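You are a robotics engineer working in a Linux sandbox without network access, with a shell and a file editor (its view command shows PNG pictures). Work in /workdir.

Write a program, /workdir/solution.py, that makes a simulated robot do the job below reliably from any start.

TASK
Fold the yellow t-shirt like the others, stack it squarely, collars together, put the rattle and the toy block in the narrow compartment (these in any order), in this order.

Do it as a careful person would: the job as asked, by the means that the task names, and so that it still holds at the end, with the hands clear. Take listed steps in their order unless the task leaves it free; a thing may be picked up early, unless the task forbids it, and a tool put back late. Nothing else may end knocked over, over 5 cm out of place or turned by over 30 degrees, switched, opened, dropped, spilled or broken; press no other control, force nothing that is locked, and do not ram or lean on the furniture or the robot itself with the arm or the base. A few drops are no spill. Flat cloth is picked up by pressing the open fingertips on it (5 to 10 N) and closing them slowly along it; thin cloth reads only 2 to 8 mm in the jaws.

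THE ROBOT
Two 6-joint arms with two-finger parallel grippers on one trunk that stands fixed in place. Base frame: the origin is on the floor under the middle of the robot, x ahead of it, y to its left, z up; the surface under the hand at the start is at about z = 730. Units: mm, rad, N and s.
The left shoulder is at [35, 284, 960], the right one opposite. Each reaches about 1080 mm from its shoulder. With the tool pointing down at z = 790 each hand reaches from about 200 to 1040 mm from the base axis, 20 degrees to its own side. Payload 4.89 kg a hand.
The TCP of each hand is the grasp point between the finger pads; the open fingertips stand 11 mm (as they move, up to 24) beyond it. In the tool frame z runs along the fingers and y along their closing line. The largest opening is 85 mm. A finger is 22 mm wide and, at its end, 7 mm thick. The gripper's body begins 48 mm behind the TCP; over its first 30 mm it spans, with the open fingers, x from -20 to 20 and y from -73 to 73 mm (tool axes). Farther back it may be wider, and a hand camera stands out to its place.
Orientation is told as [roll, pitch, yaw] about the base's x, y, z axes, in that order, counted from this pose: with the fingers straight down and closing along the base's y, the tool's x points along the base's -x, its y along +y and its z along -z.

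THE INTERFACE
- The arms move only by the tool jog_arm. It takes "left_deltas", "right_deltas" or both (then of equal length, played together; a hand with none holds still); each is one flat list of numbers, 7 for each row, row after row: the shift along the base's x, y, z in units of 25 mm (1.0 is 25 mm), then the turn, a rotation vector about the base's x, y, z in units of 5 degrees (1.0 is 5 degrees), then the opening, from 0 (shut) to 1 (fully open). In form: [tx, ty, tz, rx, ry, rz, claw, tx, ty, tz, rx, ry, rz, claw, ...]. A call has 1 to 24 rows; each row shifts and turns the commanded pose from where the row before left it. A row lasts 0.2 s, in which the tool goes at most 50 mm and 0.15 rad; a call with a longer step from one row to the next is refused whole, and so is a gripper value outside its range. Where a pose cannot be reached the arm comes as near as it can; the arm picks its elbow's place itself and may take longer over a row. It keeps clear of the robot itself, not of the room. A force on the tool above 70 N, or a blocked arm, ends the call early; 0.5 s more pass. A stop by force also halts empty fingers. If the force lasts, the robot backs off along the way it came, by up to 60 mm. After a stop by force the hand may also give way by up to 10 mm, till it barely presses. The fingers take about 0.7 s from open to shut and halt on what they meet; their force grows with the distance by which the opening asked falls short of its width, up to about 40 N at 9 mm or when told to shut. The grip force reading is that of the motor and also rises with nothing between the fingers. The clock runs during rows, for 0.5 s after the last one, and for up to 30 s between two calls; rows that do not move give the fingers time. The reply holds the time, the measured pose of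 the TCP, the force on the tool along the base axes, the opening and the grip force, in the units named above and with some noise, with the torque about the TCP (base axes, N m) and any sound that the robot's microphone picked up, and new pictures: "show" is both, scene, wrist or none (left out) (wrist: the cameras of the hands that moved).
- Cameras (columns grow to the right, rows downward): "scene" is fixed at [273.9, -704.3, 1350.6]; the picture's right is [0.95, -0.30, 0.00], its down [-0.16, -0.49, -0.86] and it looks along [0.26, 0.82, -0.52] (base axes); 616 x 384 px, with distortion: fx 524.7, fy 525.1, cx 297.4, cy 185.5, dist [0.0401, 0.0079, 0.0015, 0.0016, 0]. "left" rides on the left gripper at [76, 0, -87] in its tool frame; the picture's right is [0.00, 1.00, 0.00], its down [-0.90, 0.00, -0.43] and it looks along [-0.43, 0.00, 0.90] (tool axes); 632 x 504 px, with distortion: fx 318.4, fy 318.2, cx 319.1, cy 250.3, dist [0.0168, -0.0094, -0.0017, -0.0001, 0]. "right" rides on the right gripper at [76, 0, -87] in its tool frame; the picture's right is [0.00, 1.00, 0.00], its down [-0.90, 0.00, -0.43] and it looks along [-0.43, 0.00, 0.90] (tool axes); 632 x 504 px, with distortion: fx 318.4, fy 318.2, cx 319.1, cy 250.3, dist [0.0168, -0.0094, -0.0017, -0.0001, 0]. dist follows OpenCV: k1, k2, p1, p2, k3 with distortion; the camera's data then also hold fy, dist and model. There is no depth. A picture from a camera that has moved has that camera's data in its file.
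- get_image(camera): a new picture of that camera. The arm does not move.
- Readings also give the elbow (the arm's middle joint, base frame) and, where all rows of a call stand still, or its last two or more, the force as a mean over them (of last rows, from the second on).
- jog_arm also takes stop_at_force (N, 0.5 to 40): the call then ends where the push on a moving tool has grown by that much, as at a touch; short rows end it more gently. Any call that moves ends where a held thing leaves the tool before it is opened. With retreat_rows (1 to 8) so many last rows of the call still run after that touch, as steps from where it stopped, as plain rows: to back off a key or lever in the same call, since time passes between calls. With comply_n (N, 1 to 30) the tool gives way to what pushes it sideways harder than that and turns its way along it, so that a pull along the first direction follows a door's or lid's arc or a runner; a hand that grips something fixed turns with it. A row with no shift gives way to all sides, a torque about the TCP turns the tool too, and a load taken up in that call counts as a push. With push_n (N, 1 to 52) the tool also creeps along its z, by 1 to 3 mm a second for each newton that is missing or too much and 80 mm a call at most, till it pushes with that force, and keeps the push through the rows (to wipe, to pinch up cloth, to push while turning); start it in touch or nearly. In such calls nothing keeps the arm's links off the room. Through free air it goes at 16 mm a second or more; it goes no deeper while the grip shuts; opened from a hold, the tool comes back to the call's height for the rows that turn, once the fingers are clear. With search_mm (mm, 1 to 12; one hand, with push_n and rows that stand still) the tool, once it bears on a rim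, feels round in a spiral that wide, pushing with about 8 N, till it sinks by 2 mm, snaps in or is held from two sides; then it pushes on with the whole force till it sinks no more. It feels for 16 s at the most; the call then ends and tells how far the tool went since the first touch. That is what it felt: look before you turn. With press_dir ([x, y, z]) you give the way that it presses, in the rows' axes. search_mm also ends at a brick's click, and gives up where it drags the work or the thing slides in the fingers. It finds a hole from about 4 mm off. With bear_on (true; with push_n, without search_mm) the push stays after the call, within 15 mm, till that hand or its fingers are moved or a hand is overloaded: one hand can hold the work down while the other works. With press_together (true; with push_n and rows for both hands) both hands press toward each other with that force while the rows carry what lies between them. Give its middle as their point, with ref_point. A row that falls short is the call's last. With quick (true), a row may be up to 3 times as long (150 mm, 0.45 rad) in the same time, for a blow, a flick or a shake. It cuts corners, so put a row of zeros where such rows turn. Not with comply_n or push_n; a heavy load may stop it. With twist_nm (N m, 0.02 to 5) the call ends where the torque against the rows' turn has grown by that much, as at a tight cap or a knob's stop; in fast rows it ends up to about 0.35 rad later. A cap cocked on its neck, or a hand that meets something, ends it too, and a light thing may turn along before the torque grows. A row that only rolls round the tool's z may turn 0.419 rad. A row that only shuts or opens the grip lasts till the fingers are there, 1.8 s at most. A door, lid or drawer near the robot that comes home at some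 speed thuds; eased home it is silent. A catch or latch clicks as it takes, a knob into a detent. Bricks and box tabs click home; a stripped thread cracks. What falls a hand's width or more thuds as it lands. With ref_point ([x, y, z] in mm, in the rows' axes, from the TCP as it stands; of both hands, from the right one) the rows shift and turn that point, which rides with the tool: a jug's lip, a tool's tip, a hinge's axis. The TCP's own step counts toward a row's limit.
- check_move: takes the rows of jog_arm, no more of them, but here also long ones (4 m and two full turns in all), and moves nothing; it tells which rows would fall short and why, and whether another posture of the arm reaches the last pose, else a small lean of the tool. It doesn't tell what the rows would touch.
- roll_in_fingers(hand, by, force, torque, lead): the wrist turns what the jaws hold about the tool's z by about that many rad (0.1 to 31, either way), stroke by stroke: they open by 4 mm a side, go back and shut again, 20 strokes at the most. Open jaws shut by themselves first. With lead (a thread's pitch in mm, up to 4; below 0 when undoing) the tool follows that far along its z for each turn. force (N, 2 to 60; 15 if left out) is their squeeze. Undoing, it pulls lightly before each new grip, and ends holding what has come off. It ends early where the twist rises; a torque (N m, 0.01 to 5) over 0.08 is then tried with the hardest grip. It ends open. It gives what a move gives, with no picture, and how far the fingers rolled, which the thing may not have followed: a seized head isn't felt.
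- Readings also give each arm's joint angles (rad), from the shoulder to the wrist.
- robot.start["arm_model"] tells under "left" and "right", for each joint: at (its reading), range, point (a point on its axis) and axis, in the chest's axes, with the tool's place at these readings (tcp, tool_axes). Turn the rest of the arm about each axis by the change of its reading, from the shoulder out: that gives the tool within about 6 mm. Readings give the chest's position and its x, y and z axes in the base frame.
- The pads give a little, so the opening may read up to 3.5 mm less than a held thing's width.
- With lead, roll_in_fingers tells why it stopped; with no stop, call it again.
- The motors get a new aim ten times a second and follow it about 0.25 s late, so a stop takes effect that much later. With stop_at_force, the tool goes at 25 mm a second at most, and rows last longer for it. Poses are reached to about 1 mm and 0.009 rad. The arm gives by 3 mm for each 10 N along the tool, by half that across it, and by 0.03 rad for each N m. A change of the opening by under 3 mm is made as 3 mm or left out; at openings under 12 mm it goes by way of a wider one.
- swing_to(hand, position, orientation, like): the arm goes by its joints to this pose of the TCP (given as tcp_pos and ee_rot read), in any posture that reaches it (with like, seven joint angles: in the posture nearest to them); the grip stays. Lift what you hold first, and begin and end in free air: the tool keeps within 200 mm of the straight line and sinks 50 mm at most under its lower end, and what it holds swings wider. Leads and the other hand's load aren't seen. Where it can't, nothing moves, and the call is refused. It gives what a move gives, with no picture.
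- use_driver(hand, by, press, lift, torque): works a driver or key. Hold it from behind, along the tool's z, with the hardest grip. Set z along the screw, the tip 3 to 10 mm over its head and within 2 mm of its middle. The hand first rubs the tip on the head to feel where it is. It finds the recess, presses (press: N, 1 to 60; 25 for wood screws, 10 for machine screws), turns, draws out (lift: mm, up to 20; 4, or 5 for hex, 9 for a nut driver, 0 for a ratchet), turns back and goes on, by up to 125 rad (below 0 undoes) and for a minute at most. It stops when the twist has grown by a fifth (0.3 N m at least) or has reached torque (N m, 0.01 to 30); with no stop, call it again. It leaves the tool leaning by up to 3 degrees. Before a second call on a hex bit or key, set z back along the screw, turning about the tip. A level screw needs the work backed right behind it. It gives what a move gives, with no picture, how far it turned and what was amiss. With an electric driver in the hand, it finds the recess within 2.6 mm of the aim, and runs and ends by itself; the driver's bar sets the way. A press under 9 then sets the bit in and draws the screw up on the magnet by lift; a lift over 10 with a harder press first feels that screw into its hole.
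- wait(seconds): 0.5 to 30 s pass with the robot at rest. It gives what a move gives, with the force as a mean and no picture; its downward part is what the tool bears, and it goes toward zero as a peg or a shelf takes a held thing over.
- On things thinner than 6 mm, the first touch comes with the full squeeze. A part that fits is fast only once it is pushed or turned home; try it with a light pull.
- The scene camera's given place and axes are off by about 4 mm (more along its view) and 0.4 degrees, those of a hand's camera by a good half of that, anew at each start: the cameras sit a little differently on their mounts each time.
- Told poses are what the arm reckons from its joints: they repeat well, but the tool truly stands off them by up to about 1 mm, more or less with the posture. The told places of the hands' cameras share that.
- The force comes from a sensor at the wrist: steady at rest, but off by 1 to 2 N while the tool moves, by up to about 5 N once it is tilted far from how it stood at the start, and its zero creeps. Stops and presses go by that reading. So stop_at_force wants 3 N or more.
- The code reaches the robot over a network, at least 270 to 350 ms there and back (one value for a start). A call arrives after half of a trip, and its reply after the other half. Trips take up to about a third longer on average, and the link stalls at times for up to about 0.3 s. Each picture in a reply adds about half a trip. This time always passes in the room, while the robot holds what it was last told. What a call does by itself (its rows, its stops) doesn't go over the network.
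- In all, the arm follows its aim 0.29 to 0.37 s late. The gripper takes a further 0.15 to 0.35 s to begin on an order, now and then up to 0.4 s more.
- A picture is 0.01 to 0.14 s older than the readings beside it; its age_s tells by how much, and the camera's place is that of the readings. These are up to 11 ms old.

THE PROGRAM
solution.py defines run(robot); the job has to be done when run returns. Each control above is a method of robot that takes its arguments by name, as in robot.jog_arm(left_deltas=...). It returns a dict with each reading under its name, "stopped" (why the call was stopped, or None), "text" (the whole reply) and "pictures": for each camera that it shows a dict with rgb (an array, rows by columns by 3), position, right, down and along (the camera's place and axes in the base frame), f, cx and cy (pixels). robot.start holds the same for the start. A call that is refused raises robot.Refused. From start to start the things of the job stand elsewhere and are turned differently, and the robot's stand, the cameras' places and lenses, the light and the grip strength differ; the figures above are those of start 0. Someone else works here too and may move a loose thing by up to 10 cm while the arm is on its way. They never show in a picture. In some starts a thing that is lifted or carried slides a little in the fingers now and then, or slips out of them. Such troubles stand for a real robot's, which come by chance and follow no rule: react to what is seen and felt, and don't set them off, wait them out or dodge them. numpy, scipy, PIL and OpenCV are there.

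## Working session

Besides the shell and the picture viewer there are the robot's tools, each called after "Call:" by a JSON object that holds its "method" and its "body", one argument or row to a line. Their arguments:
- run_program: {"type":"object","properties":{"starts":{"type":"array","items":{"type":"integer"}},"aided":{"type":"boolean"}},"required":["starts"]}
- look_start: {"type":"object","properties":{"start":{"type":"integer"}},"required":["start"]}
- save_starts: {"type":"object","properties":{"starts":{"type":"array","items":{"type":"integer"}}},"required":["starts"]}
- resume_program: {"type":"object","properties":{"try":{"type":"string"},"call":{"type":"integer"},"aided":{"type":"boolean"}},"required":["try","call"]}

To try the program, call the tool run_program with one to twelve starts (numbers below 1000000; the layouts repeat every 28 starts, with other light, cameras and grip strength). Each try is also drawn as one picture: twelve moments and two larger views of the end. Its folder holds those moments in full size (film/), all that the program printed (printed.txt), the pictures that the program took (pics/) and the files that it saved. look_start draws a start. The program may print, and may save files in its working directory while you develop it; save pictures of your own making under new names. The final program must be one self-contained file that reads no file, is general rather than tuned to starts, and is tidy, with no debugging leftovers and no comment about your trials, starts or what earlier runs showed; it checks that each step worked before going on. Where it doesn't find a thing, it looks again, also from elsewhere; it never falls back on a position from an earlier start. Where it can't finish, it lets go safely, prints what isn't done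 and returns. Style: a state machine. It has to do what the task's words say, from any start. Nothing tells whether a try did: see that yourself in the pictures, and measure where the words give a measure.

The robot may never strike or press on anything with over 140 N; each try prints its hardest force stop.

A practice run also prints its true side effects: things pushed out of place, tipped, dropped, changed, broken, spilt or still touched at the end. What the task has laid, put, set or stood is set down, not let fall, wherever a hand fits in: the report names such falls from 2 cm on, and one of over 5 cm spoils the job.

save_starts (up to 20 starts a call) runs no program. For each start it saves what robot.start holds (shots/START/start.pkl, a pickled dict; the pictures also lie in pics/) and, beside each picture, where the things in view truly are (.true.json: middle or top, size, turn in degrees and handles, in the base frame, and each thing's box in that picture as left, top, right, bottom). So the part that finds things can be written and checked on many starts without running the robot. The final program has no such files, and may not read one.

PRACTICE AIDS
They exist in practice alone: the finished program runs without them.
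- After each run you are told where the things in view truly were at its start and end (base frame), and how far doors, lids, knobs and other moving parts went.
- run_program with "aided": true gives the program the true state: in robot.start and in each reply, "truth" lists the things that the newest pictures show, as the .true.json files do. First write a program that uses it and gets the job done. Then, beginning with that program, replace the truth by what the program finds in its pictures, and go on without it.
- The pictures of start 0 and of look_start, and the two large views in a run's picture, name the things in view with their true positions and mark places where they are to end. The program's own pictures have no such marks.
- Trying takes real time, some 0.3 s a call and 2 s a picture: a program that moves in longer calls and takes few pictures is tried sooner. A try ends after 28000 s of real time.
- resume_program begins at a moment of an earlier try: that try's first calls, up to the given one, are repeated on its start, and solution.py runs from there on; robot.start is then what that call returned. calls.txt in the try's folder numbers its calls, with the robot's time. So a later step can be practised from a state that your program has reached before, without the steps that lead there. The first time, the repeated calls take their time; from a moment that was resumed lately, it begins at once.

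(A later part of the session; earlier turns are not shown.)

```bash
cd /workdir && cat src/10_base.py src/50_shirt.py src/60_moves.py
```

```text
"""Folds the yellow t-shirt, stacks it on the pile and puts the two toys into the narrow compartment.

Lengths are in mm and angles in rad, in the base frame. A pose of a hand is the vector
[x, y, z, yaw, lean_x, lean_y]: the lean is the tilt of the fingers from straight down, as a
level vector that points the way they tilt.
"""
import collections
import contextlib
import enum
import itertools
import math

import cv2
import numpy as np
from scipy import ndimage, optimize
from scipy.spatial.transform import Rotation

HANDS = ("left", "right")
OTHER = {"left": "right", "right": "left"}
SIDE = {"left": 1, "right": -1}
TABLE = 730.0
rad = math.radians


class Setback(Exception):
    """A step did not work out; the job goes on from a new look at things."""


class NotFound(Setback):
    """The pictures don't show the thing, so the next look is taken with another camera."""


class Missed(Setback):
    """Nothing was taken hold of, so the same step can be tried again."""


# ---------------------------------------------------------------- plane geometry

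def heading(angle):
    return np.array([math.cos(angle), math.sin(angle)])


def angle_of(vector):
    return math.atan2(vector[1], vector[0])


def wrap(angle, period=2 * math.pi):
    return (angle + period / 2) % period - period / 2


def distance(a, b):
    return math.hypot(a[0] - b[0], a[1] - b[1])


class Frame:
    """A place and a direction on the table: s runs along the direction, t to its left."""

    def __init__(self, x, y, angle):
        self.origin, self.angle = np.array([x, y], float), float(angle)
        self.axes = np.array([heading(angle), heading(angle + math.pi / 2)])

    def at(self, s, t):
        return self.place([s, t])

    def place(self, points):
        return self.origin + np.asarray(points, float) @ self.axes

    def moved(self, shift, turn=0.0):
        return Frame(*(self.origin + shift), self.angle + turn)

    def local(self, points):
        return (np.asarray(points, float) - self.origin) @ self.axes.T


# ---------------------------------------------------------------- the shirt's shape

def traced(corners, step):
    """Points at even steps along the line through the corners."""
    run = np.r_[0, np.cumsum(np.linalg.norm(np.diff(corners, axis=0), axis=1))]
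    stations = np.linspace(0, run[-1], max(2, round(run[-1] / step) + 1))
    return np.c_[np.interp(stations, run, corners[:, 0]), np.interp(stations, run, corners[:, 1])]


def mirrored(half):
    return np.vstack([half[::-1] * [1, -1], half])


def depth_field(grid, mask):
    """How far each cell lies inside the mask; below 0 outside."""
    return grid.cell * (ndimage.distance_transform_edt(mask) - ndimage.distance_transform_edt(~mask) + 0.5 - mask)


# In the shirt's frame s runs from the tips of the collar to the hem.
LENGTH, HALF_WIDTH = 346.0, 126.0
SLEEVE_TIP = (92.0, 205.0)
HALF_PATTERN = np.array([(10, 0), (8, 22), (0, 44), (12, 50), (40, 110), SLEEVE_TIP, (160, 164), (149, 130),
                         (LENGTH, HALF_WIDTH), (LENGTH, 0)])
PATTERN = mirrored(HALF_PATTERN)
SHOULDER_LINE = traced(mirrored(np.vstack([HALF_PATTERN[:5], (51, 130)])), 5)
BODY_LINE = traced(np.array([(190, -129), (LENGTH, -HALF_WIDTH), (LENGTH, HALF_WIDTH), (190, 129)]), 10)
PATTERN_GRID = Grid((170, 0), 500, 2.0)
PATTERN_DEPTH = depth_field(PATTERN_GRID, cv2.fillPoly(np.zeros((500, 500), np.uint8),
                                                       [PATTERN_GRID.index(PATTERN).round().astype(np.int32)], 1) > 0)


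class Outline:
    """The shirt as it is seen from above."""

    def __init__(self, grid, mask, flower):
        self.grid, self.mask = grid, mask
        self.points, self.flower = grid.points[mask], grid.points[mask & flower]
        self.centre, self.area = self.points.mean(0), grid.area(mask)
        self.depth = depth_field(grid, mask)
        contours = cv2.findContours(mask.astype(np.uint8), cv2.RETR_EXTERNAL, cv2.CHAIN_APPROX_NONE)[0]
        rim = ndimage.gaussian_filter1d(max(contours, key=len)[:, 0].astype(float), 1.0, axis=0, mode="wrap")
        self.rim = traced(grid.corner + grid.cell * np.vstack([rim, rim[:1]]), 2.0)[:-1]

    def depth_at(self, points):
        return self.grid.sample(self.depth, points)

    def inward(self, span):
        """At each point of the rim, the direction that halves its corner, with arms of this span."""
        chord = np.roll(self.rim, -round(span / 2), 0) - np.roll(self.rim, round(span / 2), 0)
        return np.arctan2(-chord[:, 0], chord[:, 1])

    def corners(self):
        """(tip, inward direction, how far it sticks out: 0 to 1) of the outline's points."""
        def bare_share(radius):
            kernel = disc(2 * radius / self.grid.cell).astype(np.float32)
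            return 1 - self.grid.sample(cv2.filter2D(self.mask.astype(np.float32), -1, kernel / kernel.sum()), self.rim)

        sharp, lonely = bare_share(16), bare_share(45)
        peaks = (sharp == ndimage.maximum_filter1d(sharp, 17, mode="wrap")) & (sharp > 0.6)
        return list(zip(self.rim[peaks], self.inward(20)[peaks], ((sharp + lonely) / 2)[peaks]))

    def misfits(self, place, line):
        frame = Frame(*place)
        beyond = np.minimum(PATTERN_GRID.sample(PATTERN_DEPTH, frame.local(self.rim[::12])) + 12, 0)
        return np.r_[self.depth_at(frame.place(line)), beyond / 4] / math.sqrt(len(line))

    def fitted(self, line, guesses):
        """(misfit in mm, Frame) of the best match of this part of the pattern with the rim."""
        distinct = []
        for guess in sorted(guesses, key=lambda place: np.abs(self.misfits(place, line)).sum()):
            if len(distinct) < 10 and all(distance(guess, other) > 15 for other in distinct):
                distinct.append(guess)
        fits = [optimize.least_squares(self.misfits, guess, args=(line,), loss="soft_l1", f_scale=0.4,
                                       x_scale=[1, 1, 0.01], max_nfev=30) for guess in distinct]
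        best = min(fits, key=lambda fit: fit.cost)
        return np.linalg.norm(best.fun), Frame(*best.x)

    def shoulders(self):
        """(misfit, the shirt's frame) as told by the collar and the shoulders alone."""
        return self.fitted(SHOULDER_LINE, [[*(dip - 10 * heading(way)), way]
                                           for dip, inward in zip(self.rim[::2], self.inward(90)[::2])
                                           for way in inward + np.array([-0.2, 0, 0.2])])

    def whole(self, frame):
        """(misfit, the shirt's frame) as told by all its edges but the sleeves'."""
        return self.fitted(np.vstack([SHOULDER_LINE[6:-6:2], BODY_LINE]), [[*frame.origin, frame.angle]])

    def shows_print(self, frame):
        s, t = frame.local(self.flower).T
        return self.grid.area((s > 50) & (s < 190) & (np.abs(t) < 60)) > 40

    def across(self, frame, first, last):
        """The right and the left edge between two stations along the frame."""
        s, t = frame.local(self.rim).T
        band = t[(s > first) & (s < last)]
        if len(band) < 4:
            raise Setback("the shirt isn't where it was laid")
        return band.min(), band.max()

    def along(self, frame, right, left):
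        """The near and the far edge between two lines along the frame."""
        return self.across(frame.moved(0, -math.pi / 2), -left, -right)

    def squared(self, frame):
        """(frame, length, width) of the folded shirt; the frame stands at its middle, turned to its sides."""
        for _ in range(2):
            near, far = self.along(frame, -55, 55)
            stations = np.linspace(near + 45, min(far - 25, near + 250), 9)
            edges = np.array([self.across(frame, s - 8, s + 8) for s in stations])
            slope, shift = np.polyfit(stations - (near + far) / 2, edges.mean(1), 1)
            frame = Frame(*frame.at((near + far) / 2, shift), frame.angle + slope)
        return frame, far - near, np.ptp(frame.local(self.rim)[:, 1])

    def bulge(self, frame, length):
        """How far anything sticks out from the sides of the folded shirt."""
        edges = np.array([self.across(frame, s - 3, s + 3) for s in np.arange(25 - length / 2, length / 2 - 8, 4)])
        return ((edges - np.median(edges, 0)) * [-1, 1]).max()


# ---------------------------------------------------------------- the moves that fold

LAID = TABLE + 32
FOLDED_LENGTH, FOLDED_WIDTH = 174.0, 160.0
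HEM_TRAVEL, HEM_WIPE, SLEEVE_WIPE = 72.0, 32.0, 45.0
# Where the shoulders are taken, round after round of laying flat; a grip near the collar lets a bunched sleeve fall free.
WIDE_GRIP, MIDDLE_GRIP, NARROW_GRIP = (62, 125), (54, 108), (42, 88)
LAY_ROUNDS = [[WIDE_GRIP, WIDE_GRIP], [WIDE_GRIP, WIDE_GRIP], [NARROW_GRIP, MIDDLE_GRIP, WIDE_GRIP]]
# The ways of a fold, as (share of the distance, share of the height).
ARC = [((1 - math.cos(k * math.pi / 6)) / 2, math.sin(k * math.pi / 6)) for k in range(1, 7)]
PEAK = [(0.02, 0.08), (0.36, 0.92), (0.5, 1), (0.64, 0.92), (0.98, 0.1), (1, 0)]


def fold_stops(start, end, way, height, last_z, wipe):
    """The stops of a fold. The last one is for the open fingers, which wipe the pinched edge flat."""
    stops = [(start + share * (end - start), TABLE + 27 + share * (last_z - TABLE - 27) + rise * height)
             for share, rise in way]
    return stops + [(end + wipe * (end - start) / distance(start, end), last_z + 2)]


def trail_move(hand, grip, inward, middle, place, level=TABLE):
    """Hangs the shirt from one corner and drags it out in a line, towards the hand's own side."""
    side = SIDE[hand]
    turn = wrap(place.angle - side * rad(69) - inward)
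    way = [(-200, 1200), (-200, 1150), (-110, 1050), (40, 900), (170, 780), (200, 770)]
    stops = [(grip, level + 110, 0.0), (middle, 1200, turn)] + [(place.at(0, side * t), z, turn) for t, z in way]
    return Carry(grip, inward + side * rad(27), stops, slack=rad(45), z=level + 30)


def spread_move(hand, grip, inward, span, place):
    """One hand's part in hanging the shirt taut between two far corners and drawing it out."""
    side = SIDE[hand]
    turn = wrap(place.angle - side * math.pi / 2 - inward)
    way = [(-250, 1060), (-250, 1010), (-40, 790), (0, LAID)]
    stops = [(grip, 900, 0.0)] + [(place.at(s, side * span / 2), z, turn) for s, z in way]
    return Carry(grip, inward, stops, slack=rad(45), z=TABLE + 30)


def lay_flat_move(shirt, place, grip):
    """Lifts the shirt by its shoulders and lays it down hem first; it turns over if it lay collar away."""
    down, out = grip
    flip = 1 if math.cos(place.angle - shirt.angle) > 0 else -1
    turn = wrap(place.angle - shirt.angle, math.pi)
    carries = {}
    for hand, side in SIDE.items():
        t = flip * side
        way = [(350, 1177 - down), (350, 1142 - down), (down + 51, 800), (down - 3, LAID)]
        stops = [(shirt.at(120, t * (out - 4)), 1000, 0.0)] + [(place.at(s, side * (out - 4)), z, turn) for s, z in way]
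        carries[hand] = Carry(shirt.at(down, t * out), shirt.angle - t * rad(25), stops, slack=rad(15), z=TABLE + 30)
    return [carries]


def side_fold_move(outline, shirt, side):
    """Folds one side of the shirt, with its sleeve, towards the middle."""
    hem = outline.along(shirt, *sorted((side * 85, side * 110)))[1] - 15
    edge = abs(outline.across(shirt, hem - 10, hem + 5)[side > 0]) - 14
    stops = fold_stops(shirt.at(hem, side * edge), shirt.at(hem, side * (edge - HEM_TRAVEL)), ARC, 44, TABLE + 36, HEM_WIPE)
    corner = Carry(shirt.at(hem, side * edge), shirt.angle + math.pi / 2, stops, slack=rad(15), z=TABLE + 30)
    s, t = (shirt.local(outline.rim) * [1, side]).T
    tip = np.argmax(t - 0.45 * s)
    s, t = s[tip] + 4, t[tip] - 15
    short = 22 if t < 170 else 0
    start, end = shirt.at(s, side * t), shirt.at(s, side * (FOLDED_WIDTH + short - t))
    stops = fold_stops(start, end, PEAK, 0.78 * (t - FOLDED_WIDTH / 2), TABLE + 38, SLEEVE_WIPE)
    sleeve = Carry(start, shirt.angle + math.pi / 2, stops, slack=rad(45), z=TABLE + 30)
    return [{hand: corner, OTHER[hand]: sleeve} for hand in HANDS]


def half_fold_move(outline, strip):
    """Folds the hem over to the shoulders, or as near to them as the trunk lets the hands come."""
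    collar, hem = outline.along(strip, -55, 55)
    right, left = outline.across(strip, hem - 25, hem - 8)
    apart = max(54, (left - right) / 2 - 20)
    ts = (right + left) / 2 + np.array([apart, -apart])
    grips = np.array([(outline.along(strip, t - 12, t + 12)[1] - 9, t) for t in ts])
    ends = strip.place(grips * [-1, 1] + [2 * (collar + FOLDED_LENGTH) + 25, 0])
    room = ends[:, 0].min() - TRUNK_FRONT - 72
    ends += max(0, -room) * heading(strip.angle)
    wipe = np.clip(room, 0, 35)
    return [{hand: Carry(start, strip.angle, fold_stops(start, end, PEAK, 115, TABLE + 45, wipe), z=TABLE + 31)
             for hand, start, end in zip(HANDS, strip.place(grips), ends)}]


def stack_move(outline, packet, length, pile, level=TABLE):
    """Lifts the folded shirt by its fold and lays it on the pile, collar first. packet points to the fold."""
    flip = 1 if math.cos(pile.angle - packet.angle) > 0 else -1
    turn = wrap(pile.angle - packet.angle, math.pi)
    hang = length - 11
    carries = {}
    for hand, side in SIDE.items():
        t = flip * side * 59
        s = outline.along(packet, t - 8, t + 8)[1] - 11
        stops = [(packet.at(s - back, t), level + rise, 0.0) for back, rise in ((0, 60), (85, 170), (105, 260))]
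        top, far = PILE_TOP + hang + 24, length / 2 + 7
        way = [(far, top + 30), (far, top - 13), (far - 80, top - 78), (far - 133, top - 126),
               (far - hang + 4, PILE_TOP + 37)]
        stops += [(pile.at(a, side * 59 + 3), z, turn) for a, z in way]
        carries[hand] = Carry(packet.at(s, t), packet.angle, stops, z=level + 34)
    return [carries]


def patting_moves(pile):
    """Pats the stacked shirt flat, from its collar to its fold."""
    low, high = PILE_TOP + 35, PILE_TOP + 72
    spots = [(s, t * (-1) ** row) for row, s in enumerate((50, 5, -40, -70)) for t in (-48, 0, 48)]
    stops = [(pile.at(s, t), z) for s, t in spots for z in (high, low, high)]
    return [{hand: Carry(pile.origin, pile.angle + math.pi / 2, stops, rad(90), high, rad(40), rad(20))} for hand in HANDS]


# ---------------------------------------------------------------- where there is room to work

Work = collections.namedtuple("Work", "ground grips angles")
WORK = {
    "trail": Work(np.array([(-40, -250), (45, -250), (95, 50), (95, 215), (-100, 215), (-100, 50)]),
                  {"right": [(0, -200), (0, 170)], "left": [(0, 200), (0, -170)]}, {0: 0}),
    "spread": Work(np.array([(15, -215), (15, 215), (-170, 150), (-256, -115), (-170, -135)]),
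                   {"right": [(0, -190), (-250, -190), (-170, 0)], "left": [(0, 190), (-250, 190)]},
                   {20: 0, 10: 0.1, 0: 0.3, -10: 0.8, -20: 1.5}),
    "flat": Work(PATTERN * (1.04, 1), {"right": [(335, -112), (335, 0), (96, 190), (59, -121), (20, -55)],
                                       "left": [(335, 112), (335, 0), (96, -190), (59, 121), (20, 55)]},
                 {0: 0, 10: 0.3, -10: 0.3, 20: 1.0, -20: 1.0}),
}


def reach_cost(hand, points):
    radius = np.linalg.norm(points - SHOULDER[hand][:2], axis=-1)
    return (np.maximum(radius - 850, 0) / 60) ** 2 + (np.maximum(275 - points[..., 0], 0) / 25) ** 2 + (radius / 1200) ** 2


def best_place(work, table, room, toys):
    """(cost, Frame) of the best place for this kind of work; a toy in the way adds to the cost."""
    origins = Grid((table.front + 190, table.right + 400), (190, 400), 12.0).points.reshape(-1, 1, 2)
    rim = traced(np.vstack([work.ground, work.ground[:1]]), 30)
    options = []
    for degrees, extra in work.angles.items():
        turned = Frame(0, 0, rad(degrees))
        points = origins + turned.place(rim)
        cost = extra + (np.maximum(38 - room(points).min(1), 0) / 9) ** 2
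        cost += (np.maximum(26 - table.inside(points).min(1), 0) / 7) ** 2
        for hand, grips in work.grips.items():
            cost += reach_cost(hand, origins + turned.place(grips)).sum(1)
        inner = origins + turned.place(np.vstack([rim, (rim + rim.mean(0)) / 2, rim.mean(0)]))
        for toy in toys:
            cost += 1.5 * (np.linalg.norm(inner - toy.origin, axis=-1).min(1) < TOY_ROOM)
        options.append((cost.min(), Frame(*origins[cost.argmin(), 0], rad(degrees))))
    return min(options, key=lambda option: option[0])


TOY_ROOM = 85.0
TOY_GRIP_Z, TOY_LIFT = TABLE + 27, 44.0
GRIP_LEAD = {"rattle": 26.0, "toy block": 0.0}


def toy_moves(name, toy, spot, ways, fits):
    """The ways to take a toy to the spot: squarely and to lie along one of the ways, or anyhow if they are None."""
    rattle, anyhow = name == "rattle", ways is None
    lead = GRIP_LEAD[name]
    closings = [math.pi / 2] if rattle else [0, math.pi / 2]
    turns = np.radians([0, 25, -25, 50, -50]) if anyhow else [wrap(way - toy.angle) for way in ways]
    slack, most_lean = (rad(55 if rattle else 15), rad(63)) if anyhow else (rad(15 if rattle else 0), rad(40))
    moves = []
    for closing, turn, hand in itertools.product(closings, turns, HANDS):
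        grip, end = toy.at(lead, 0), spot + lead * heading(toy.angle + turn)
        high = TOY_GRIP_Z + TOY_LIFT
        stops = [(grip, high, 0.0), (end, high, turn), (end, TOY_GRIP_Z - 4, turn)]
        moves.append({hand: Carry(grip, toy.angle + closing, stops, slack, TOY_GRIP_Z, most_lean, rad(6), fits)})
    return moves


def rake_moves(name, toy, tray):
    """Sweeps the shut fingers just over the tray's wall, outwards against the toy."""
    z, half = TABLE + 53, TRAY[0][:, :2].max(0)
    local = tray.local(toy.at(GRIP_LEAD[name], 0))
    outward = np.sign(local) * np.eye(2)[np.argmax(np.abs(local) - half)]
    wall = local - outward * (outward @ local - np.abs(outward) @ half)
    start, end = tray.place(wall - 13 * outward), tray.place(wall + 48 * outward)
    return [{hand: Carry(start, angle_of(end - start), [(end, z)], rad(15), z, rad(50), rad(6))} for hand in HANDS]


def tray_moves(tray, goal, side):
    """Slides the tray by the outer wall of its narrow compartment."""
    z = TABLE + 36
    return [{hand: Carry(tray.at(s, side * 157), tray.angle + math.pi / 2,
                         [(goal.at(s, side * 157), z, wrap(goal.angle - tray.angle))], z=z, most_lean=rad(50), more_lean=0)}
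            for hand in HANDS for s in (-10, -60)]
```

```bash
cd /workdir && sed -n 1,330p src/70_job.py
```

```text
# ---------------------------------------------------------------- the job

State = enum.Enum("State", "SURVEY MAKE_ROOM INSPECT SEARCH HANG TRAIL SPREAD LAY_FLAT FOLD_SIDES FOLD_HALF "
                           "STACK SMOOTH CHECK_STACK RETURN_TRAY PUT_TOYS DONE")
SPREADING = (State.INSPECT, State.HANG, State.TRAIL, State.SPREAD, State.LAY_FLAT)
FOLDING = (State.FOLD_SIDES, State.FOLD_HALF)
STACKING = (State.STACK, State.CHECK_STACK)
MOST_VISITS = collections.defaultdict(lambda: 12, {State.SURVEY: 4, State.INSPECT: 48, State.HANG: 20, State.SPREAD: 32,
                                                   State.LAY_FLAT: 20})
CLOSE, FAR = 330.0, 470.0
SEARCH_POINTS = [(750, -250), (750, 200), (500, -250), (500, 200), (1000, -250), (1000, 200), (750, 600)]


class Job:
    """The state machine. Each state is the method of its name and returns the state that follows."""

    def __init__(self, robot):
        self.arms, self.visits, self.misses = Arms(robot), collections.Counter(), 0
        self.table = self.tray = self.tray_home = self.pile = self.places = None
        self.toys, self.toys_to_put, self.toys_carried = {}, list(TOY_SOLIDS), set()
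        self.outline = self.shirt = self.shirt_at = self.shirt_level = None
        self.grips_tried, self.sides_to_fold, self.stacked = [], [], False
        self.lay_rounds, self.lays = collections.deque(LAY_ROUNDS), 0

    def run(self, state=State.SURVEY):
        while state is not State.DONE:
            self.visits[state] += 1
            if self.visits[state] > MOST_VISITS[state]:
                state = self.give_up(state)
                continue
            try:
                state = getattr(self, state.name.lower())()
                self.misses, self.arms.doubted_camera = 0, None
            except Setback as setback:
                state = self.recover(state, setback)
        self.finish()

    # ---- finding things

    def locate_tray(self, pictures=()):
        """Looks at the tray and the pile from above, searching for them if need be."""
        guesses = [self.pile.origin] if self.pile else [glimpse_pile(picture) for picture in pictures]
        for point in [guess for guess in guesses if guess is not None] + SEARCH_POINTS:
            for aim in ((70, 40), (70, 40), (110, 0)):
                picture = self.arms.look(np.add(point, aim), 440)
                glimpsed = glimpse_pile(picture)
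                if glimpsed is None:
                    break
                pile = find_pile(picture, glimpsed) if distance(glimpsed, point) < 70 else None
                tray = pile and find_tray(picture, [Frame(*pile.at(0, t), pile.angle) for t in (52, -52)], False)
                if tray:
                    self.pile, self.tray = pile, tray
                    return picture
                point = glimpsed
        raise NotFound("the tray with the pile isn't found")

    def locate_loaded_tray(self):
        """Looks at the tray while the yellow shirt may hide the pile."""
        shifts = Grid((20, 20), 100, 40).points.reshape(-1, 2)
        for aim in ((60, 60), (0, 0), (120, 150)):
            picture = self.arms.look(self.tray.origin + aim, 440)
            tray = find_tray(picture, [self.tray.moved(shift) for shift in shifts], self.shirt_level > TABLE)
            if tray:
                self.note_tray_at(tray)
                return picture
        raise NotFound("the tray isn't found")

    def note_tray_at(self, tray):
        if self.shirt_level > TABLE:
            self.shirt_at = tray.place(self.tray.local(self.shirt_at))
        self.pile, self.tray = self.pile_with(tray), tray

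    def pile_with(self, tray):
        return Frame(*tray.place(self.tray.local(self.pile.origin)), self.pile.angle + tray.angle - self.tray.angle)

    def narrow_side(self):
        return -np.sign(self.tray.local(self.pile.origin)[1])

    def can_pinch_at(self, point):
        """Whether the fingers meet nothing there but cloth and the table."""
        return point[0] > self.table.front + 16 and (np.abs(self.tray.local(point)) > (145, 185)).any()

    def on_free_table(self):
        outside_tray = self.table.room(self.table.under(self.tray))
        return lambda points: (self.table.inside(points) > 4) & (outside_tray(points) > 5)

    def locate_toy(self, name):
        """Looks for the toy where it was and all round, and closely where a picture shows a part of it."""
        near = [self.toys[name].origin] if name in self.toys else []
        around = [(self.table.front + u, self.tray.origin[1] + v) for u in (560, 330) for v in (380, 80, 620)]
        looks = [(point, CLOSE) for point in near] + [(point, FAR) for point in near + around]
        while looks:
            point, height = looks.pop(0)
            picture = self.arms.look(np.add(point, (30, 0)), height)
            found = find_toys(picture, point, 400, self.on_free_table())
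            self.toys.update({other: frame for other, (_, frame) in found.items()})
            if name in found:
                return
            glimpsed = find_toys(picture, point, 400, self.on_free_table(), wholly=False)
            if name in glimpsed and height == FAR:
                looks.insert(0, (glimpsed[name][1].origin, CLOSE))
        raise NotFound(f"the {name} isn't found")

    def observe(self, ahead=110, thickness=3):
        """Finds the shirt's outline, with as many pictures as it takes to see all of it."""
        grid = Grid(self.shirt_at, 480, 1.5)
        known, mask, flower = (np.zeros(grid.points.shape[:2], bool) for _ in range(3))
        aims = [self.shirt_at + shift for shift in ((ahead, 0), (100, -250), (100, 250), (330, 0), (-80, 0))]
        for _ in range(6):
            view = TopView(self.arms.look(aims.pop(0), FAR), grid, self.shirt_level + thickness)
            mask |= view.shirt() & ~known
            flower |= view.flower() & ~known
            known |= view.seen
            hidden = grown(mask, 5) & ~known
            if hidden.sum() > 12:
                aims.insert(0, grid.points[part_with_most(hidden, hidden)].mean(0) + (70, 0))
            elif grid.area(mask) > LEAST_SHIRT_AREA:
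                self.outline = Outline(grid, part_with_most(closed(mask, 5), mask), flower)
                self.shirt_at = self.outline.centre
                return self.outline
            if not aims:
                break
        raise NotFound("the shirt isn't found")

    def planned(self, alternatives):
        """The best plan that the hands can get to; after misses, the next best."""
        plans = [plan for _, plan in ranked_plans(alternatives)
                 if self.arms.routes_to({hand: poses[0] for hand, poses in plan.items()}, parked=True)]
        if not plans:
            raise Setback("the hands can't get there")
        return plans[self.misses // 2 % len(plans)]

    # ---- making room

    def survey(self):
        pictures = [self.arms.robot.start["pictures"][hand] for hand in ("right", "left")] if self.pile is None else []
        self.arms.measure_empty_width()
        pictures.append(self.locate_tray(pictures))
        self.tray_home = self.tray_home or self.tray
        points = [self.tray.origin + shift for shift in ((-200, 100), (200, 300), (-200, 560), (200, 560))]
        for point in points + (SEARCH_POINTS if self.visits[State.SURVEY] > 1 else []):
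            pictures.append(self.arms.look(point, FAR))
        self.table = TableMap()
        for picture in pictures:
            self.table.add(picture)
        self.table.find_edges(self.tray)
        middle = self.tray.origin + (0, 250)
        sightings = [(score, name, frame) for picture in pictures
                     for name, (score, frame) in find_toys(picture, middle, 420, self.on_free_table()).items()]
        self.toys = {name: frame for _, name, frame in sorted(sightings, key=lambda sighting: sighting[0])}
        for name in TOY_SOLIDS:
            if name not in self.toys:
                self.locate_toy(name)
        self.shirt_at, self.shirt_level = self.table.pick_shirt(self.table.cloth, self.table.yellow), TABLE
        self.table.settle(self.tray, self.toys.values())
        return State.MAKE_ROOM

    def toys_in(self, cells, margin):
        room = self.table.room(cells)
        return [name for name, toy in self.toys.items() if room(footprint(name, toy)).min() < margin]

    def cost_of_sliding(self, goal):
        """What it costs to slide the tray there, with the toys that have to give way; infinite if it can't go."""
        if goal is self.tray:
            return 0.0
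        swept, corners = self.table.under(self.tray, goal), goal.place(TRAY[0][:, :2])
        on_table = self.table.front + 15 < corners[:, 0].min() and corners[:, 0].max() < self.table.back - 15
        free = on_table and not (swept & self.table.taken).any()
        if not free or not best_plan(tray_moves(self.tray, goal, self.narrow_side())):
            return math.inf
        plans = [self.plan_toy(name, self.toys[name].origin, None, self.toys) for name in self.toys_in(swept, 20)]
        giving_way = sum(1 + plan[0] / 3 if plan else math.inf for plan in plans)
        return 1.2 + distance(goal.origin, self.tray.origin) / 300 + giving_way

    def rearrange(self, tray, needed):
        """Takes the toys off the needed cells and out of the tray's way, and slides the tray to its place."""
        swept = self.table.under(self.tray, tray) & (tray is not self.tray)
        for name in sorted(self.toys, key=lambda name: self.toys[name].origin[0]):
            if name in self.toys_in(needed, 35) + self.toys_in(swept, 20):
                self.set_aside(name, needed | swept | self.table.cloth, self.toys[name].origin)
        if tray is not self.tray:
            self.slide_tray(tray)

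    def make_room(self):
        """Chooses the places to work at, with the tray where it is or pushed back, and clears them."""
        if self.visits[State.MAKE_ROOM] > 1:
            self.locate_loaded_tray()
            for name in list(self.toys):
                with contextlib.suppress(Setback):
                    self.locate_toy(name)
        options = []
        for tray in [self.tray] + [Frame(*(self.tray_home.origin + (push, 0)), 0) for push in (50, 90, 120, 150, 175, 195)]:
            sliding = self.cost_of_sliding(tray)
            if sliding < math.inf:
                room = self.table.room(self.table.taken | self.table.under(tray))
                places = {kind: best_place(work, self.table, room, self.toys.values()) for kind, work in WORK.items()}
                options.append((1.5 * sliding + sum(cost for cost, _ in places.values()), tray, places))
        _, tray, places = min(options, key=lambda option: option[0])
        self.places = {kind: frame for kind, (_, frame) in places.items()}
        self.rearrange(tray, self.table.grid.drawn([self.places[kind].place(work.ground) for kind, work in WORK.items()]))
        return State.INSPECT

    def slide_tray(self, goal):
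        plan = self.planned(tray_moves(self.tray, goal, self.narrow_side()))
        (hand, (hover, grip, end)), = plan.items()
        self.arms.travel({hand: hover}, opening=0.35)
        self.arms.follow({hand: [backed_off(grip, 30)]})
        blocked = self.arms.follow({hand: [grip]}, stop_at_force=8)
        if not blocked:
            self.arms.set_jaws([hand], [0.0, 0.0])
        if blocked or not 2 < self.arms.width(hand) < 12:
            self.arms.let_go([hand], 0.35)
            raise Missed("the tray's wall was missed")
        blocked = self.arms.follow({hand: [end]}, stop_at_force=18)
        self.arms.let_go([hand], 0.35)
        if blocked:
            raise Setback("the tray doesn't slide")
        self.note_tray_at(goal)

    # ---- the toys

    def plan_toy(self, name, spot, ways, toys):
        def fits(hand, grip):
            arm, fingers = links(hand, grip), grip[:2] + np.outer([-44, 44], heading(grip[3] + math.pi / 2))
            return all(room(fingers).min() > 12 and clears(arm, room, height) for room, height in obstacles)

        table = self.table
        others = table.grid.drawn([footprint(other, toy) for other, toy in toys.items() if other != name])
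        pile = table.grid.drawn([self.pile.place(box(PILE_LENGTH, PILE_WIDTH, 0, 0)[:, :2])])
        obstacles = [(table.room(table.under(self.tray)), 30), (table.room(table.taken | others), 50),
                     (table.room(pile), 90), (table.tall, 320)]
        return best_plan(toy_moves(name, toys[name], spot, ways, fits))

    def move_toy(self, name, spot, ways, floor):
        """Takes the toy to the spot and sets it down. Returns False if no hand can do that."""
        for _ in range(4):
            toy, plan = self.toys[name], self.plan_toy(name, spot, ways, self.toys)
            if plan is None:
                return False
            (hand, (hover, grip, lifted, over, down)), = plan[1].items()
            self.arms.travel({hand: hover}, opening=1.0)
            found = find_toys(self.arms.picture(hand), toy.origin, 190, self.on_free_table(), wholly=False)
            if name in found:
                self.toys[name] = found[name][1]
            else:
                self.locate_toy(name)
                self.arms.travel({hand: hover}, opening=1.0)
            seen = self.toys[name]
            if distance(seen.origin, toy.origin) < 12 and abs(wrap(seen.angle - toy.angle, math.pi / 2)) < rad(12):
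                grip[:2] += seen.origin - toy.origin
                break
        else:
            raise Setback(f"the {name} doesn't keep its place")
        self.arms.opening[hand] = 0.8
        self.arms.follow({hand: [backed_off(grip, 45)]})
        blocked = self.arms.follow({hand: [grip]}, stop_at_force=8)
        if not blocked:
            self.arms.set_jaws([hand], [0.0, 0.0])
        if blocked or not 20 < self.arms.width(hand) < 60:
            self.arms.let_go([hand], 0.8)
            raise Missed(f"the {name} was missed")
        self.toys_carried.add(name)
        self.carry_toy(name, hand, lifted, over)
        self.set_down(hand, raised(down, down[2] + floor - TABLE))
        return True

    def carry_toy(self, name, hand, lifted, over):
        """Carries the toy low, and by feel near the tray: it may have sunk in the fingers."""
        way = np.linspace(lifted, over, 25)
        near_tray = self.table.room(self.table.under(self.tray))(way[:, :2]) < 75
        turned = way[np.argmax(near_tray) if near_tray.any() else -1]
        turned[3] = over[3]
        in_hand = Frame(*lifted[[0, 1, 3]]).local(self.toys[name].origin)
        angle = self.toys[name].angle - lifted[3]
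        try:
            self.arms.carry({hand: [lifted, turned]}, pace=30)
            if near_tray.any() and self.arms.follow({hand: [over]}, pace=25, stop_at_force=4):
                self.arms.carry({hand: [turned]}, pace=30)
                self.set_down(hand, raised(turned, TOY_GRIP_Z - 4))
                raise Setback(f"the {name} met something on its way")
        finally:
            here = Frame(*self.arms.pose(hand)[[0, 1, 3]])
            self.toys[name] = Frame(*here.place(in_hand), here.angle + angle)

    def set_down(self, hand, pose):
        self.arms.follow({hand: [pose]}, stop_at_force=5)
        held = self.arms.width(hand)
        self.arms.let_go([hand], min(1.0, (held + 14) / 85))
        if held < 8:
            raise Setback("the toy has slipped from the fingers")

    def set_aside(self, name, needed, near):
        """Puts the toy on a free spot, well in reach and close to near, where it doesn't block the other."""
        def in_reach(toys):
            return all(self.plan_toy(other, toy.origin, None, toys) for other, toy in toys.items() if other != name)

        if self.is_wedged(name):
            self.locate_toy(name)
        if self.is_wedged(name):
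            self.rake_from_tray(name)
            self.locate_toy(name)
        points = self.table.grid.points[::3, ::3].reshape(-1, 2)
        free = self.table.room(self.table.taken | self.table.under(self.tray))(points) > 80
        free &= (self.table.room(needed)(points) > TOY_ROOM) & (self.table.inside(points) > 70)
        for other, toy in self.toys.items():
            free &= (other == name) | (np.linalg.norm(points - toy.origin, axis=1) > 125)
        points = points[free]
        cost = np.linalg.norm(points - near, axis=1) / 150 + np.minimum(*(reach_cost(hand, points) for hand in HANDS))
        spots = points[np.argsort(cost)]
        could_block = in_reach({other: toy for other, toy in self.toys.items() if other != name})
        while len(spots):
            blocks = could_block and not in_reach({**self.toys, name: Frame(*spots[0], self.toys[name].angle)})
            if not blocks and self.move_toy(name, spots[0], None, TABLE):
                return
            spots = spots[np.linalg.norm(spots - spots[0], axis=1) > 50]
        raise Setback(f"there is no spot for the {name}")

    def put_toys(self):
        """Looks into the narrow compartment and fetches a toy that is still missing there."""
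        picture = self.locate_loaded_tray()
        compartment = Frame(*self.tray.at(0, self.narrow_side() * COMPARTMENT_OFFSET), self.tray.angle)
        inside = {name: s for name, s in find_toys_in(picture, compartment).items() if name in self.toys_carried}
        self.toys = {name: toy for name, toy in self.toys.items() if name not in inside}
        self.toys_to_put = [name for name in dict.fromkeys(self.toys_to_put + list(TOY_SOLIDS)) if name not in inside]
        if self.tray_is_off() and self.visits[State.RETURN_TRAY] < 8:
            return State.RETURN_TRAY
        if not self.toys_to_put:
            return State.DONE
        name = self.toys_to_put[0]
        self.locate_toy(name)
```

```bash
cd /workdir && sed -n 330,640p src/70_job.py
```

```text
        self.locate_toy(name)
        end = -np.sign(sum(inside.values())) or (1 if name == "rattle" else -1)
        spot = compartment.at(end * (48 if name == "rattle" else 66), 0)
        ways = compartment.angle + np.radians([0, 180, 12, 168, -12, 192] if name == "rattle" else range(0, 360, 30))
        if self.is_wedged(name):
            self.rake_from_tray(name)
        elif not self.move_toy(name, spot, ways, TRAY_FLOOR):
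            self.set_aside(name, self.table.under(self.tray), self.tray.at(-150, self.narrow_side() * 270))
        return State.PUT_TOYS

    def tray_is_off(self):
        return distance(self.tray.origin, self.tray_home.origin) > 35

    def is_wedged(self, name):
        """Whether the toy lies so close to the tray's wall that the fingers don't fit round it."""
        by_tray = name in self.toys_in(self.table.under(self.tray), 45)
        return by_tray and not self.plan_toy(name, self.toys[name].origin, None, self.toys)

    def rake_from_tray(self, name):
        """Pushes a toy away from the tray's wall."""
        (hand, (hover, start, end)), = self.planned(rake_moves(name, self.toys[name], self.tray)).items()
        self.arms.travel({hand: hover}, opening=0.0)
        self.arms.follow({hand: [backed_off(start, 35)]})
        blocked = self.arms.follow({hand: [start]}, stop_at_force=5) or self.arms.follow({hand: [end]}, stop_at_force=8)
        self.arms.lift_off([hand])
        self.arms.set_jaws([hand], [1.0])
        if blocked:
            raise Missed(f"the {name} can't be pushed clear of the tray")

    # ---- spreading the shirt

    def inspect(self):
        outline = self.observe()
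        misfit, self.shirt = outline.shoulders()
        if misfit > 6.5 or outline.area < 55000:
            self.shirt = None
            return State.HANG
        facing = math.cos(self.shirt.angle - self.places["flat"].angle)
        if outline.shows_print(self.shirt) != (facing < 0):
            return State.HANG
        misfit, whole = outline.whole(self.shirt)
        if misfit < 6 and distance(whole.at(170, 0), self.places["flat"].at(170, 0)) < 45 and facing > 0.95:
            self.shirt, self.sides_to_fold = whole, [-1, 1]
            return State.FOLD_SIDES
        return State.LAY_FLAT if self.lays < len(self.lay_rounds[0]) and best_plan(self.next_lay()) else State.HANG

    def search(self):
        """Looks all over the table for the shirt."""
        for point in SEARCH_POINTS:
            view = TopView(self.arms.look(point, FAR), self.table.grid)
            with contextlib.suppress(NotFound):
                self.shirt_at = self.table.pick_shirt(view.shirt(), view.deep_yellow())
                return State.INSPECT
        raise NotFound("the yellow shirt isn't found")

    def next_lay(self):
        return lay_flat_move(self.shirt, self.places["flat"], self.lay_rounds[0][self.lays])

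    def hang(self):
        """The right hand takes a corner: of a heap, one that sticks out; of a half-open shirt, the one that hung lowest;
        of an open shirt, one that will bring its back to the top."""
        if self.lays:
            self.lay_rounds.rotate(-1)
        outline, self.lays = self.outline, 0

        def merit(corner):
            tip, _, sticks_out = corner
            if self.shirt:
                side = 1 if outline.shows_print(self.shirt) else -1
                return -min(distance(tip, self.shirt.at(s, side * t)) for s, t in (SLEEVE_TIP, (LENGTH, HALF_WIDTH)))
            if self.visits[State.SPREAD]:
                return -self.places["spread"].local(tip)[0]
            return sticks_out + (outline.centre[1] - tip[1]) / 1500 + distance(tip, outline.centre) / 3000

        corners = sorted(outline.corners(), key=merit, reverse=True)
        grips = [(tip + 18 * heading(inward), inward, TABLE) for tip, inward, _ in corners]
        grips = [grip for grip in grips
                 if self.can_pinch_at(grip[0]) and sum(distance(grip[0], tried) < 15 for tried in self.grips_tried) < 2]
        on_pile = outline.points[(np.abs(self.pile.local(outline.points)) < 55).all(1)]
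        if len(on_pile):
            grips.append((on_pile[np.argmax(outline.depth_at(on_pile))], self.pile.angle, PILE_TOP - 20))
        for hand in ("right", "left"):
            for grip, inward, level in grips:
                move = trail_move(hand, grip, inward, outline.centre, self.places["trail"], level)
                plan = best_plan([{hand: move}])
                if plan and self.arms.routes_to({hand: plan[1][hand][0]}, parked=True):
                    self.grips_tried.append(grip)
                    self.arms.pinch(plan[1], by_feel=level > TABLE)
                    self.grips_tried.clear()
                    self.drag_out(hand, plan[1][hand][2:])
                    return State.SPREAD
        raise Setback("no corner of the shirt is in reach")

    def drag_out(self, hand, poses):
        self.shirt_at, self.shirt_level = poses[1][:2], TABLE
        self.arms.carry({hand: poses[:3]}, rest=3)
        self.shirt_at = self.places["trail"].origin
        self.arms.carry({hand: poses[3:]})

    def trail(self):
        """The one hand that holds the shirt drags it out anew."""
        hand = next(hand for hand in HANDS if self.arms.holds(hand))
        self.arms.park([OTHER[hand]])
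        here = self.arms.pose(hand)
        for inward in here[3] - SIDE[hand] * np.radians([117, -63]):
            move = trail_move(hand, here[:2], inward, here[:2], self.places["trail"], max(TABLE, here[2] - 110))
            way = move.from_grip(hand, pose_at(here, here[2], here[3]))
            if way:
                self.drag_out(hand, way[1])
                return State.SPREAD
        raise Setback("the shirt can't be dragged out from here")

    def spread(self):
        """The free hand takes the far end of the trail; if that is long enough, both spread the shirt."""
        holder = next(hand for hand in HANDS if self.arms.holds(hand))
        free, here = OTHER[holder], self.arms.pose(holder)
        outline = self.observe(ahead=60)
        reaches = np.linalg.norm(outline.rim - here[:2], axis=1)
        far = np.argmax(reaches)
        inward = outline.inward(24)[far]
        grip = outline.rim[far] + 17 * heading(inward)
        if reaches.min() > 130 or not self.can_pinch_at(grip):
            self.release()
            raise Setback("the shirt doesn't trail from the hand")
        span = distance(grip, here) - 8
        place = self.places["spread"]
        held = spread_move(holder, here[:2], here[3] - SIDE[holder] * math.pi / 2, span, place).from_grip(holder, here)
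        plan = held and agree({holder: [(held[0], [here, here] + held[1])],
                               free: spread_move(free, grip, inward, span, place).ways(free)})
        if span < 240 or not plan:
            self.arms.pinch(self.planned([{free: Carry(grip, inward, [], slack=rad(90), z=TABLE + 30)}]))
            self.arms.let_go([holder])
            return State.TRAIL
        self.arms.pinch({free: plan[1][free]})
        self.shirt_at = place.at(-90, 0)
        self.arms.carry({hand: poses[2:] for hand, poses in plan[1].items()})
        self.arms.let_go(HANDS)
        return State.INSPECT

    def lay_flat(self):
        move, self.lays = self.next_lay(), self.lays + 1
        plan = self.planned(move)
        self.arms.pinch(plan)
        self.shirt_at = self.places["flat"].at(190, 0)
        self.arms.carry({hand: poses[2:4] for hand, poses in plan.items()}, rest=4)
        self.arms.carry({hand: poses[4:] for hand, poses in plan.items()})
        self.arms.let_go(HANDS)
        return State.INSPECT

    # ---- folding and stacking

    def fold(self, alternatives, opening, pace):
        """Pinches the cloth, lays it over and wipes it flat."""
        plan, self.outline = self.planned(alternatives), None
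        self.arms.pinch(plan, opening)
        self.arms.carry({hand: poses[2:-1] for hand, poses in plan.items()}, pace)
        self.arms.set_jaws(plan, [0.45] * 3)
        self.arms.follow({hand: poses[-1:] for hand, poses in plan.items()}, pace=20)
        self.arms.lift_off(plan)

    def fold_sides(self):
        side = self.sides_to_fold[0]
        self.fold(side_fold_move(self.outline or self.observe(), self.shirt, side), opening=0.35, pace=25)
        edge = abs(self.observe().across(self.shirt, 0, LENGTH)[side > 0])
        if edge > FOLDED_WIDTH / 2 + 18:
            raise Setback("the side didn't stay folded")
        self.sides_to_fold.pop(0)
        return State.FOLD_SIDES if self.sides_to_fold else State.FOLD_HALF

    def fold_half(self):
        strip, length, width = (self.outline or self.observe()).squared(self.shirt)
        if abs(length - LENGTH) > 25 or abs(width - FOLDED_WIDTH) > 24:
            raise Setback("the folded sides are untidy")
        self.fold(half_fold_move(self.outline, strip), opening=0.4, pace=28)
        self.shirt, self.shirt_at = strip, strip.at(-85, 0)
        return State.STACK

    def packet(self):
        """Looks at the folded shirt. Returns its frame, which points to the fold, and its length."""
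        self.shirt, length, width = self.observe(ahead=50, thickness=12).squared(self.shirt)
        if abs(length - PILE_LENGTH) > 27 or abs(width - PILE_WIDTH) > 27:
            raise Setback("the folded shirt has the wrong size")
        return self.shirt, length

    def stack(self):
        packet, length = self.packet()
        self.locate_tray()
        self.table.cloth = self.table.grid.drawn([self.outline.rim])
        options = []
        for tray in [self.tray] + [self.tray_home.moved((-x, y)) for x in (0, 60, 120) for y in (0, 60, 120)]:
            cost = self.cost_of_sliding(tray) + 1.2 * (distance(tray.origin, self.tray_home.origin) > 15)
            if cost < math.inf and not (self.table.under(self.tray, tray) & grown(self.table.cloth, 11)).any():
                plan = best_plan(stack_move(self.outline, packet, length, self.pile_with(tray)))
                options += [(cost + 1.3 * plan[0], tray)] if plan else []
        if not options:
            raise Setback("the pile is out of reach")
        tray = min(options, key=lambda option: option[0])[1]
        if tray is not self.tray:
            self.rearrange(tray, self.table.cloth)
            self.locate_tray()
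        self.lay_on_pile(packet, length, self.pile)
        return State.SMOOTH

    def lay_on_pile(self, packet, length, aim):
        plan = self.planned(stack_move(self.outline, packet, length, aim, self.shirt_level))
        self.arms.pinch(plan, opening=0.45, force=7)
        self.arms.carry({hand: poses[2:5] for hand, poses in plan.items()}, pace=30)
        self.arms.carry({hand: poses[5:6] for hand, poses in plan.items()}, pace=30, rest=5)
        self.shirt, self.shirt_at, self.shirt_level = aim.moved(0, math.pi), aim.origin, PILE_TOP
        self.table.cloth[:] = False
        self.arms.carry({hand: poses[6:] for hand, poses in plan.items()}, pace=25)
        self.arms.let_go(HANDS, 0.45)

    def smooth(self):
        (hand, poses), = self.planned(patting_moves(self.pile)).items()
        self.arms.travel({hand: poses[0]}, opening=0.35)
        self.arms.follow({hand: poses[2:]}, pace=20)
        self.arms.lift_off([hand])
        return State.CHECK_STACK

    def check_stack(self):
        """Measures the shirt against the pile; if its edges are off, it is lifted and laid again."""
        self.locate_loaded_tray()
        packet, length = self.packet()
        if not self.outline.shows_print(Frame(*packet.at(-length / 2, 0), packet.angle)):
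            raise Setback("the shirt's front isn't on top")
        if self.outline.bulge(packet, length) > 15:
            raise Setback("something sticks out of the folded shirt")
        local = self.pile.local(self.outline.rim)
        edges_off = np.array([local.min(0), local.max(0)]) - np.outer([-0.5, 0.5], [PILE_LENGTH, PILE_WIDTH])
        turn_off = wrap(packet.angle + math.pi - self.pile.angle)
        if np.abs(edges_off).max() > 23 or abs(turn_off) > rad(11):
            self.lay_on_pile(packet, length, self.pile.moved(self.pile.origin - self.pile.place(edges_off.mean(0) / 2)))
            return State.SMOOTH
        self.stacked = True
        return State.RETURN_TRAY

    def return_tray(self):
        if self.visits[State.RETURN_TRAY] > 1:
            self.locate_loaded_tray()
        if distance(self.tray.origin, self.tray_home.origin) < 20:
            return State.PUT_TOYS
        self.rearrange(self.tray_home, self.table.cloth)
        return State.RETURN_TRAY

    # ---- when something goes wrong

    def release(self):
        """Lowers whatever the hands hold until it rests, and lets go."""
        hands = [hand for hand in HANDS if self.arms.opening[hand] == 0]
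        for hand in hands:
            pose = self.arms.pose(hand)
            low = leaned_into_reach(hand, raised(pose, min(pose[2], LAID)))
            with contextlib.suppress(Setback):
                if self.arms.holds(hand) and low is not None:
                    self.arms.follow({hand: [low]}, stop_at_force=5)
            with contextlib.suppress(Setback):
                self.arms.let_go([hand], 0.75)

    def recover(self, state, setback):
        """Reports a setback and tells the state from which the job goes on."""
        print(f"Setback in {state.name}: {setback}.")
        missed = isinstance(setback, Missed)
        self.misses += missed
        if isinstance(setback, NotFound):
            self.arms.doubted_camera = OTHER.get(self.arms.doubted_camera, "right")
        if state in SPREADING and state is not State.TRAIL and sum(self.arms.holds(hand) for hand in HANDS) == 1:
            return state if missed else State.TRAIL
        self.release()
        if state is State.PUT_TOYS:
            self.toys_to_put.reverse()
        if state in SPREADING:
            return State.SEARCH if state is State.INSPECT and isinstance(setback, NotFound) else State.INSPECT
        if state is State.SMOOTH:
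            return State.CHECK_STACK
        if state in FOLDING + STACKING and missed or state in STACKING and isinstance(setback, NotFound):
            return state
        if state in FOLDING:
            return State.INSPECT
        return State.MAKE_ROOM if state in STACKING else state

    def give_up(self, state):
        """Leaves out what can't be done, and goes on with what is left."""
        self.release()
        if state in (State.SURVEY, State.PUT_TOYS):
            return State.DONE
        return State.PUT_TOYS if state is State.RETURN_TRAY else State.RETURN_TRAY

    def finish(self):
        with contextlib.suppress(Setback):
            self.arms.park(HANDS)
        undone = [] if self.stacked else ["folding and stacking the shirt"]
        undone += [f"putting the {name} away" for name in self.toys_to_put]
        undone += ["sliding the tray back to its place"] if self.tray_home and self.tray_is_off() else []
        print("Not done: " + ", ".join(undone) if undone else "The job is done.")


def run(robot):
    Job(robot).run()
```

```bash
cd /workdir && grep -n "PILE_" src/40_vision.py | head; cat tmp/seq7.py; cat tmp/fin.py; cat tmp/bul.py; ls runs | tail -20
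```

```text
174:PILE_LENGTH, PILE_WIDTH, PILE_TOP = 178.0, 163.0, TABLE + 45
194:    view = TopView(picture, Grid((750, 50), (450, 600), 3.0), PILE_TOP - 6)
202:    view = TopView(picture, Grid(near, 170, 1.0), PILE_TOP - 6)
import sys
exec(open('/workdir/tmp/pl.py').read())
import multiprocessing as mp,pickle
cv2.setNumThreads(1)
def one(r):
  try:
    seq=[]
    for f in pics(r):
        if int(f.split('/')[-1][:3])<50: continue
        p=loadpic(f)
        if p['position'][2]<1080: continue
        v=TopView(p,Grid((600,50),(450,650),4.0));m=v.shirt()
        if m.sum()<900 or (grown(m,5)&~v.seen).sum()>6: continue
        seq.append((f,p,v.grid.points[m].mean(0),m.sum()*16,(v.flower()&m).sum()))
    i=max(k for k,s in enumerate(seq) if 42000<s[3]<58000 and s[4]<3)
    def ol(k,z):
        g=Grid(seq[k][2],330,1.5);w=TopView(seq[k][1],g,TABLE+z);m=w.shirt();return Outline(g,part_with_most(closed(m,5),m),w.flower())
    j=i;so=ol(i,3);pts=so.points-so.centre;u=np.linalg.svd(pts[::20],full_matrices=False)[2][0];u*=np.sign(u[0])
    sh,L,W=so.squared(Frame(*so.centre,angle_of(u)));sh=Frame(*sh.at(-L/2,0),sh.angle)
    strip,L,W=so.squared(sh)
    flat=(L,W)
    E=[so.across(sh,a,b) for a,b in ((50,110),(160,190),(230,260),(315,335))]
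    po=ol(i+1,12);pk,pl,pw=po.squared(Frame(*strip.at(-85,0),strip.angle))
    fr=[po.along(strip,t-8,t+8)[1] for t in (-55,55)]
    k=min(k for k in range(i+2,len(seq)) if seq[k][4]>=3)
    fin=ol(min(k+1,len(seq)-1),PILE_TOP+12-TABLE);best=min((fin.squared(Frame(*fin.centre,np.pi+a)) for a in (0,)),key=lambda x:x[2])
    return r,flat,E,po.bulge(pk,pl),pl,pw,np.degrees(pk.angle-strip.angle),np.degrees((fr[1]-fr[0])/110),best[1],best[2],seq[j][0][-5],seq[i][0][-5]
  except Exception as e: print(r,repr(e)[:50]);return None
rs=[r.split('/')[-1] for b in sys.argv[1:] for r in sorted(glob.glob(f'/workdir/runs/{b}_start*'))]
with mp.Pool(2) as P: R=[x for x in P.map(one,rs) if x is not None]
pickle.dump(R,open('/workdir/tmp/seq6.pkl','wb'))
print(len(R),'flat hem',np.mean([r[1] for r in R],0).round(1),np.std([r[1] for r in R],0).round(1))
print('strip edges mean\n',np.mean([r[2] for r in R],0).round(1),'\nsd\n',np.std([r[2] for r in R],0).round(1))
A=np.array([r[3:10] for r in R]);print('bulge pl pw pkturn foldtilt finL finW');print(A.mean(0).round(1),A.std(0).round(1));print(np.corrcoef(A.T)[-1].round(2))
for r in sorted(R,key=lambda r:-r[9])[:14]: print(r[0],np.round(r[1]).astype(int),np.round(r[2]).astype(int).tolist(),np.round(r[3:10]).astype(int))
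print('turned',[(r[0],round(r[6]),round(r[7]),round(r[9])) for r in R if abs(r[6])>4.5 or abs(r[7])>4.5])
# fin.py batch start:x,y,turn ...   (true pile middle and turn at the end)
import sys,glob,json,cv2,numpy as np,importlib.util
spec=importlib.util.spec_from_file_location('s','/workdir/bak/final_1550.py');S=importlib.util.module_from_spec(spec);spec.loader.exec_module(S)
from PIL import Image
def loadpic(f):
    d=json.load(open(f[:-4]+'.json'));p={k:(np.array(v) if isinstance(v,list) else v) for k,v in d.items()};p['rgb']=np.array(Image.open(f).convert('RGB'));return p
ims=[]
for a in sys.argv[2:]:
    n,v=a.split(':');x,y,t=map(float,v.split(','))
    pile=S.Frame(x,y,np.radians(t+90))
    fs=sorted(glob.glob(f'/workdir/runs/{sys.argv[1]}_start{n}/pics/*_[lr]*.png'))
    pic=loadpic(fs[-1])
    g=S.Grid(pile.at(0,45),200,1.0);view=S.TopView(pic,g,S.PILE_TOP+12)
    m=view.shirt();loc=pile.local(g.points[m])
    lo,hi=loc.min(0),loc.max(0)
    print(n,'edges fold %+.0f collar %+.0f right %+.0f left %+.0f  size %.0f x %.0f'%(-lo[0]-89,hi[0]-89,-lo[1]-81.5,hi[1]-81.5,*(hi-lo)))
    im=view.rgb.astype(np.uint8)[...,::-1].copy()
    cv2.polylines(im,[g.index(pile.place([(-89,-81.5),(89,-81.5),(89,81.5),(-89,81.5)])).astype(np.int32)],True,(255,0,255),1)
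    im=np.ascontiguousarray(im.transpose(1,0,2)[::-1,::-1])[40:360]
    cv2.putText(im,n,(2,14),0,0.5,(255,255,255),1);ims.append(im)
while len(ims)%4: ims.append(ims[0]*0)
cv2.imwrite('/workdir/tmp/a.png',np.vstack([np.hstack(ims[i:i+4]) for i in range(0,len(ims),4)]))
import sys
exec(open('/workdir/tmp/pl.py').read())
out=[]
for r in sys.argv[1:]:
  for d in sorted(glob.glob(f'/workdir/runs/{r}_start*')):
    fs=pics(d.split('/')[-1]);pile=None;res=[]
    for f in fs[8:]:
        p=loadpic(f);gl=glimpse_pile(p) if not res else None
        if gl is not None:
            q=find_pile(p,gl)
            if q: pile=q;continue
        if pile is None: continue
        g=Grid(pile.origin,200,1.5);v=TopView(p,g,PILE_TOP+12);m=v.shirt()
        if m.sum()*2.25<20000 or distance(g.points[m].mean(0),pile.origin)>40: continue
        o=Outline(g,m,v.flower());fr,L,W=o.squared(pile.moved(0,math.pi));res.append((L,W,o.bulge(fr,L)))
        if len(res)==2: break
    if res: out.append(d[-3:]+':%.0fx%.0f/%.0f'%res[-1])
print(' '.join(out))
059_start633
059_start634
059_start635
059_start636
059_start637
059_start638
060_start637
060_start639
060_start640
060_start641
060_start642
060_start643
060_start644
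060_start645
060_start646
060_start647
060_start648
060_start649
061_start640
062_start640
```

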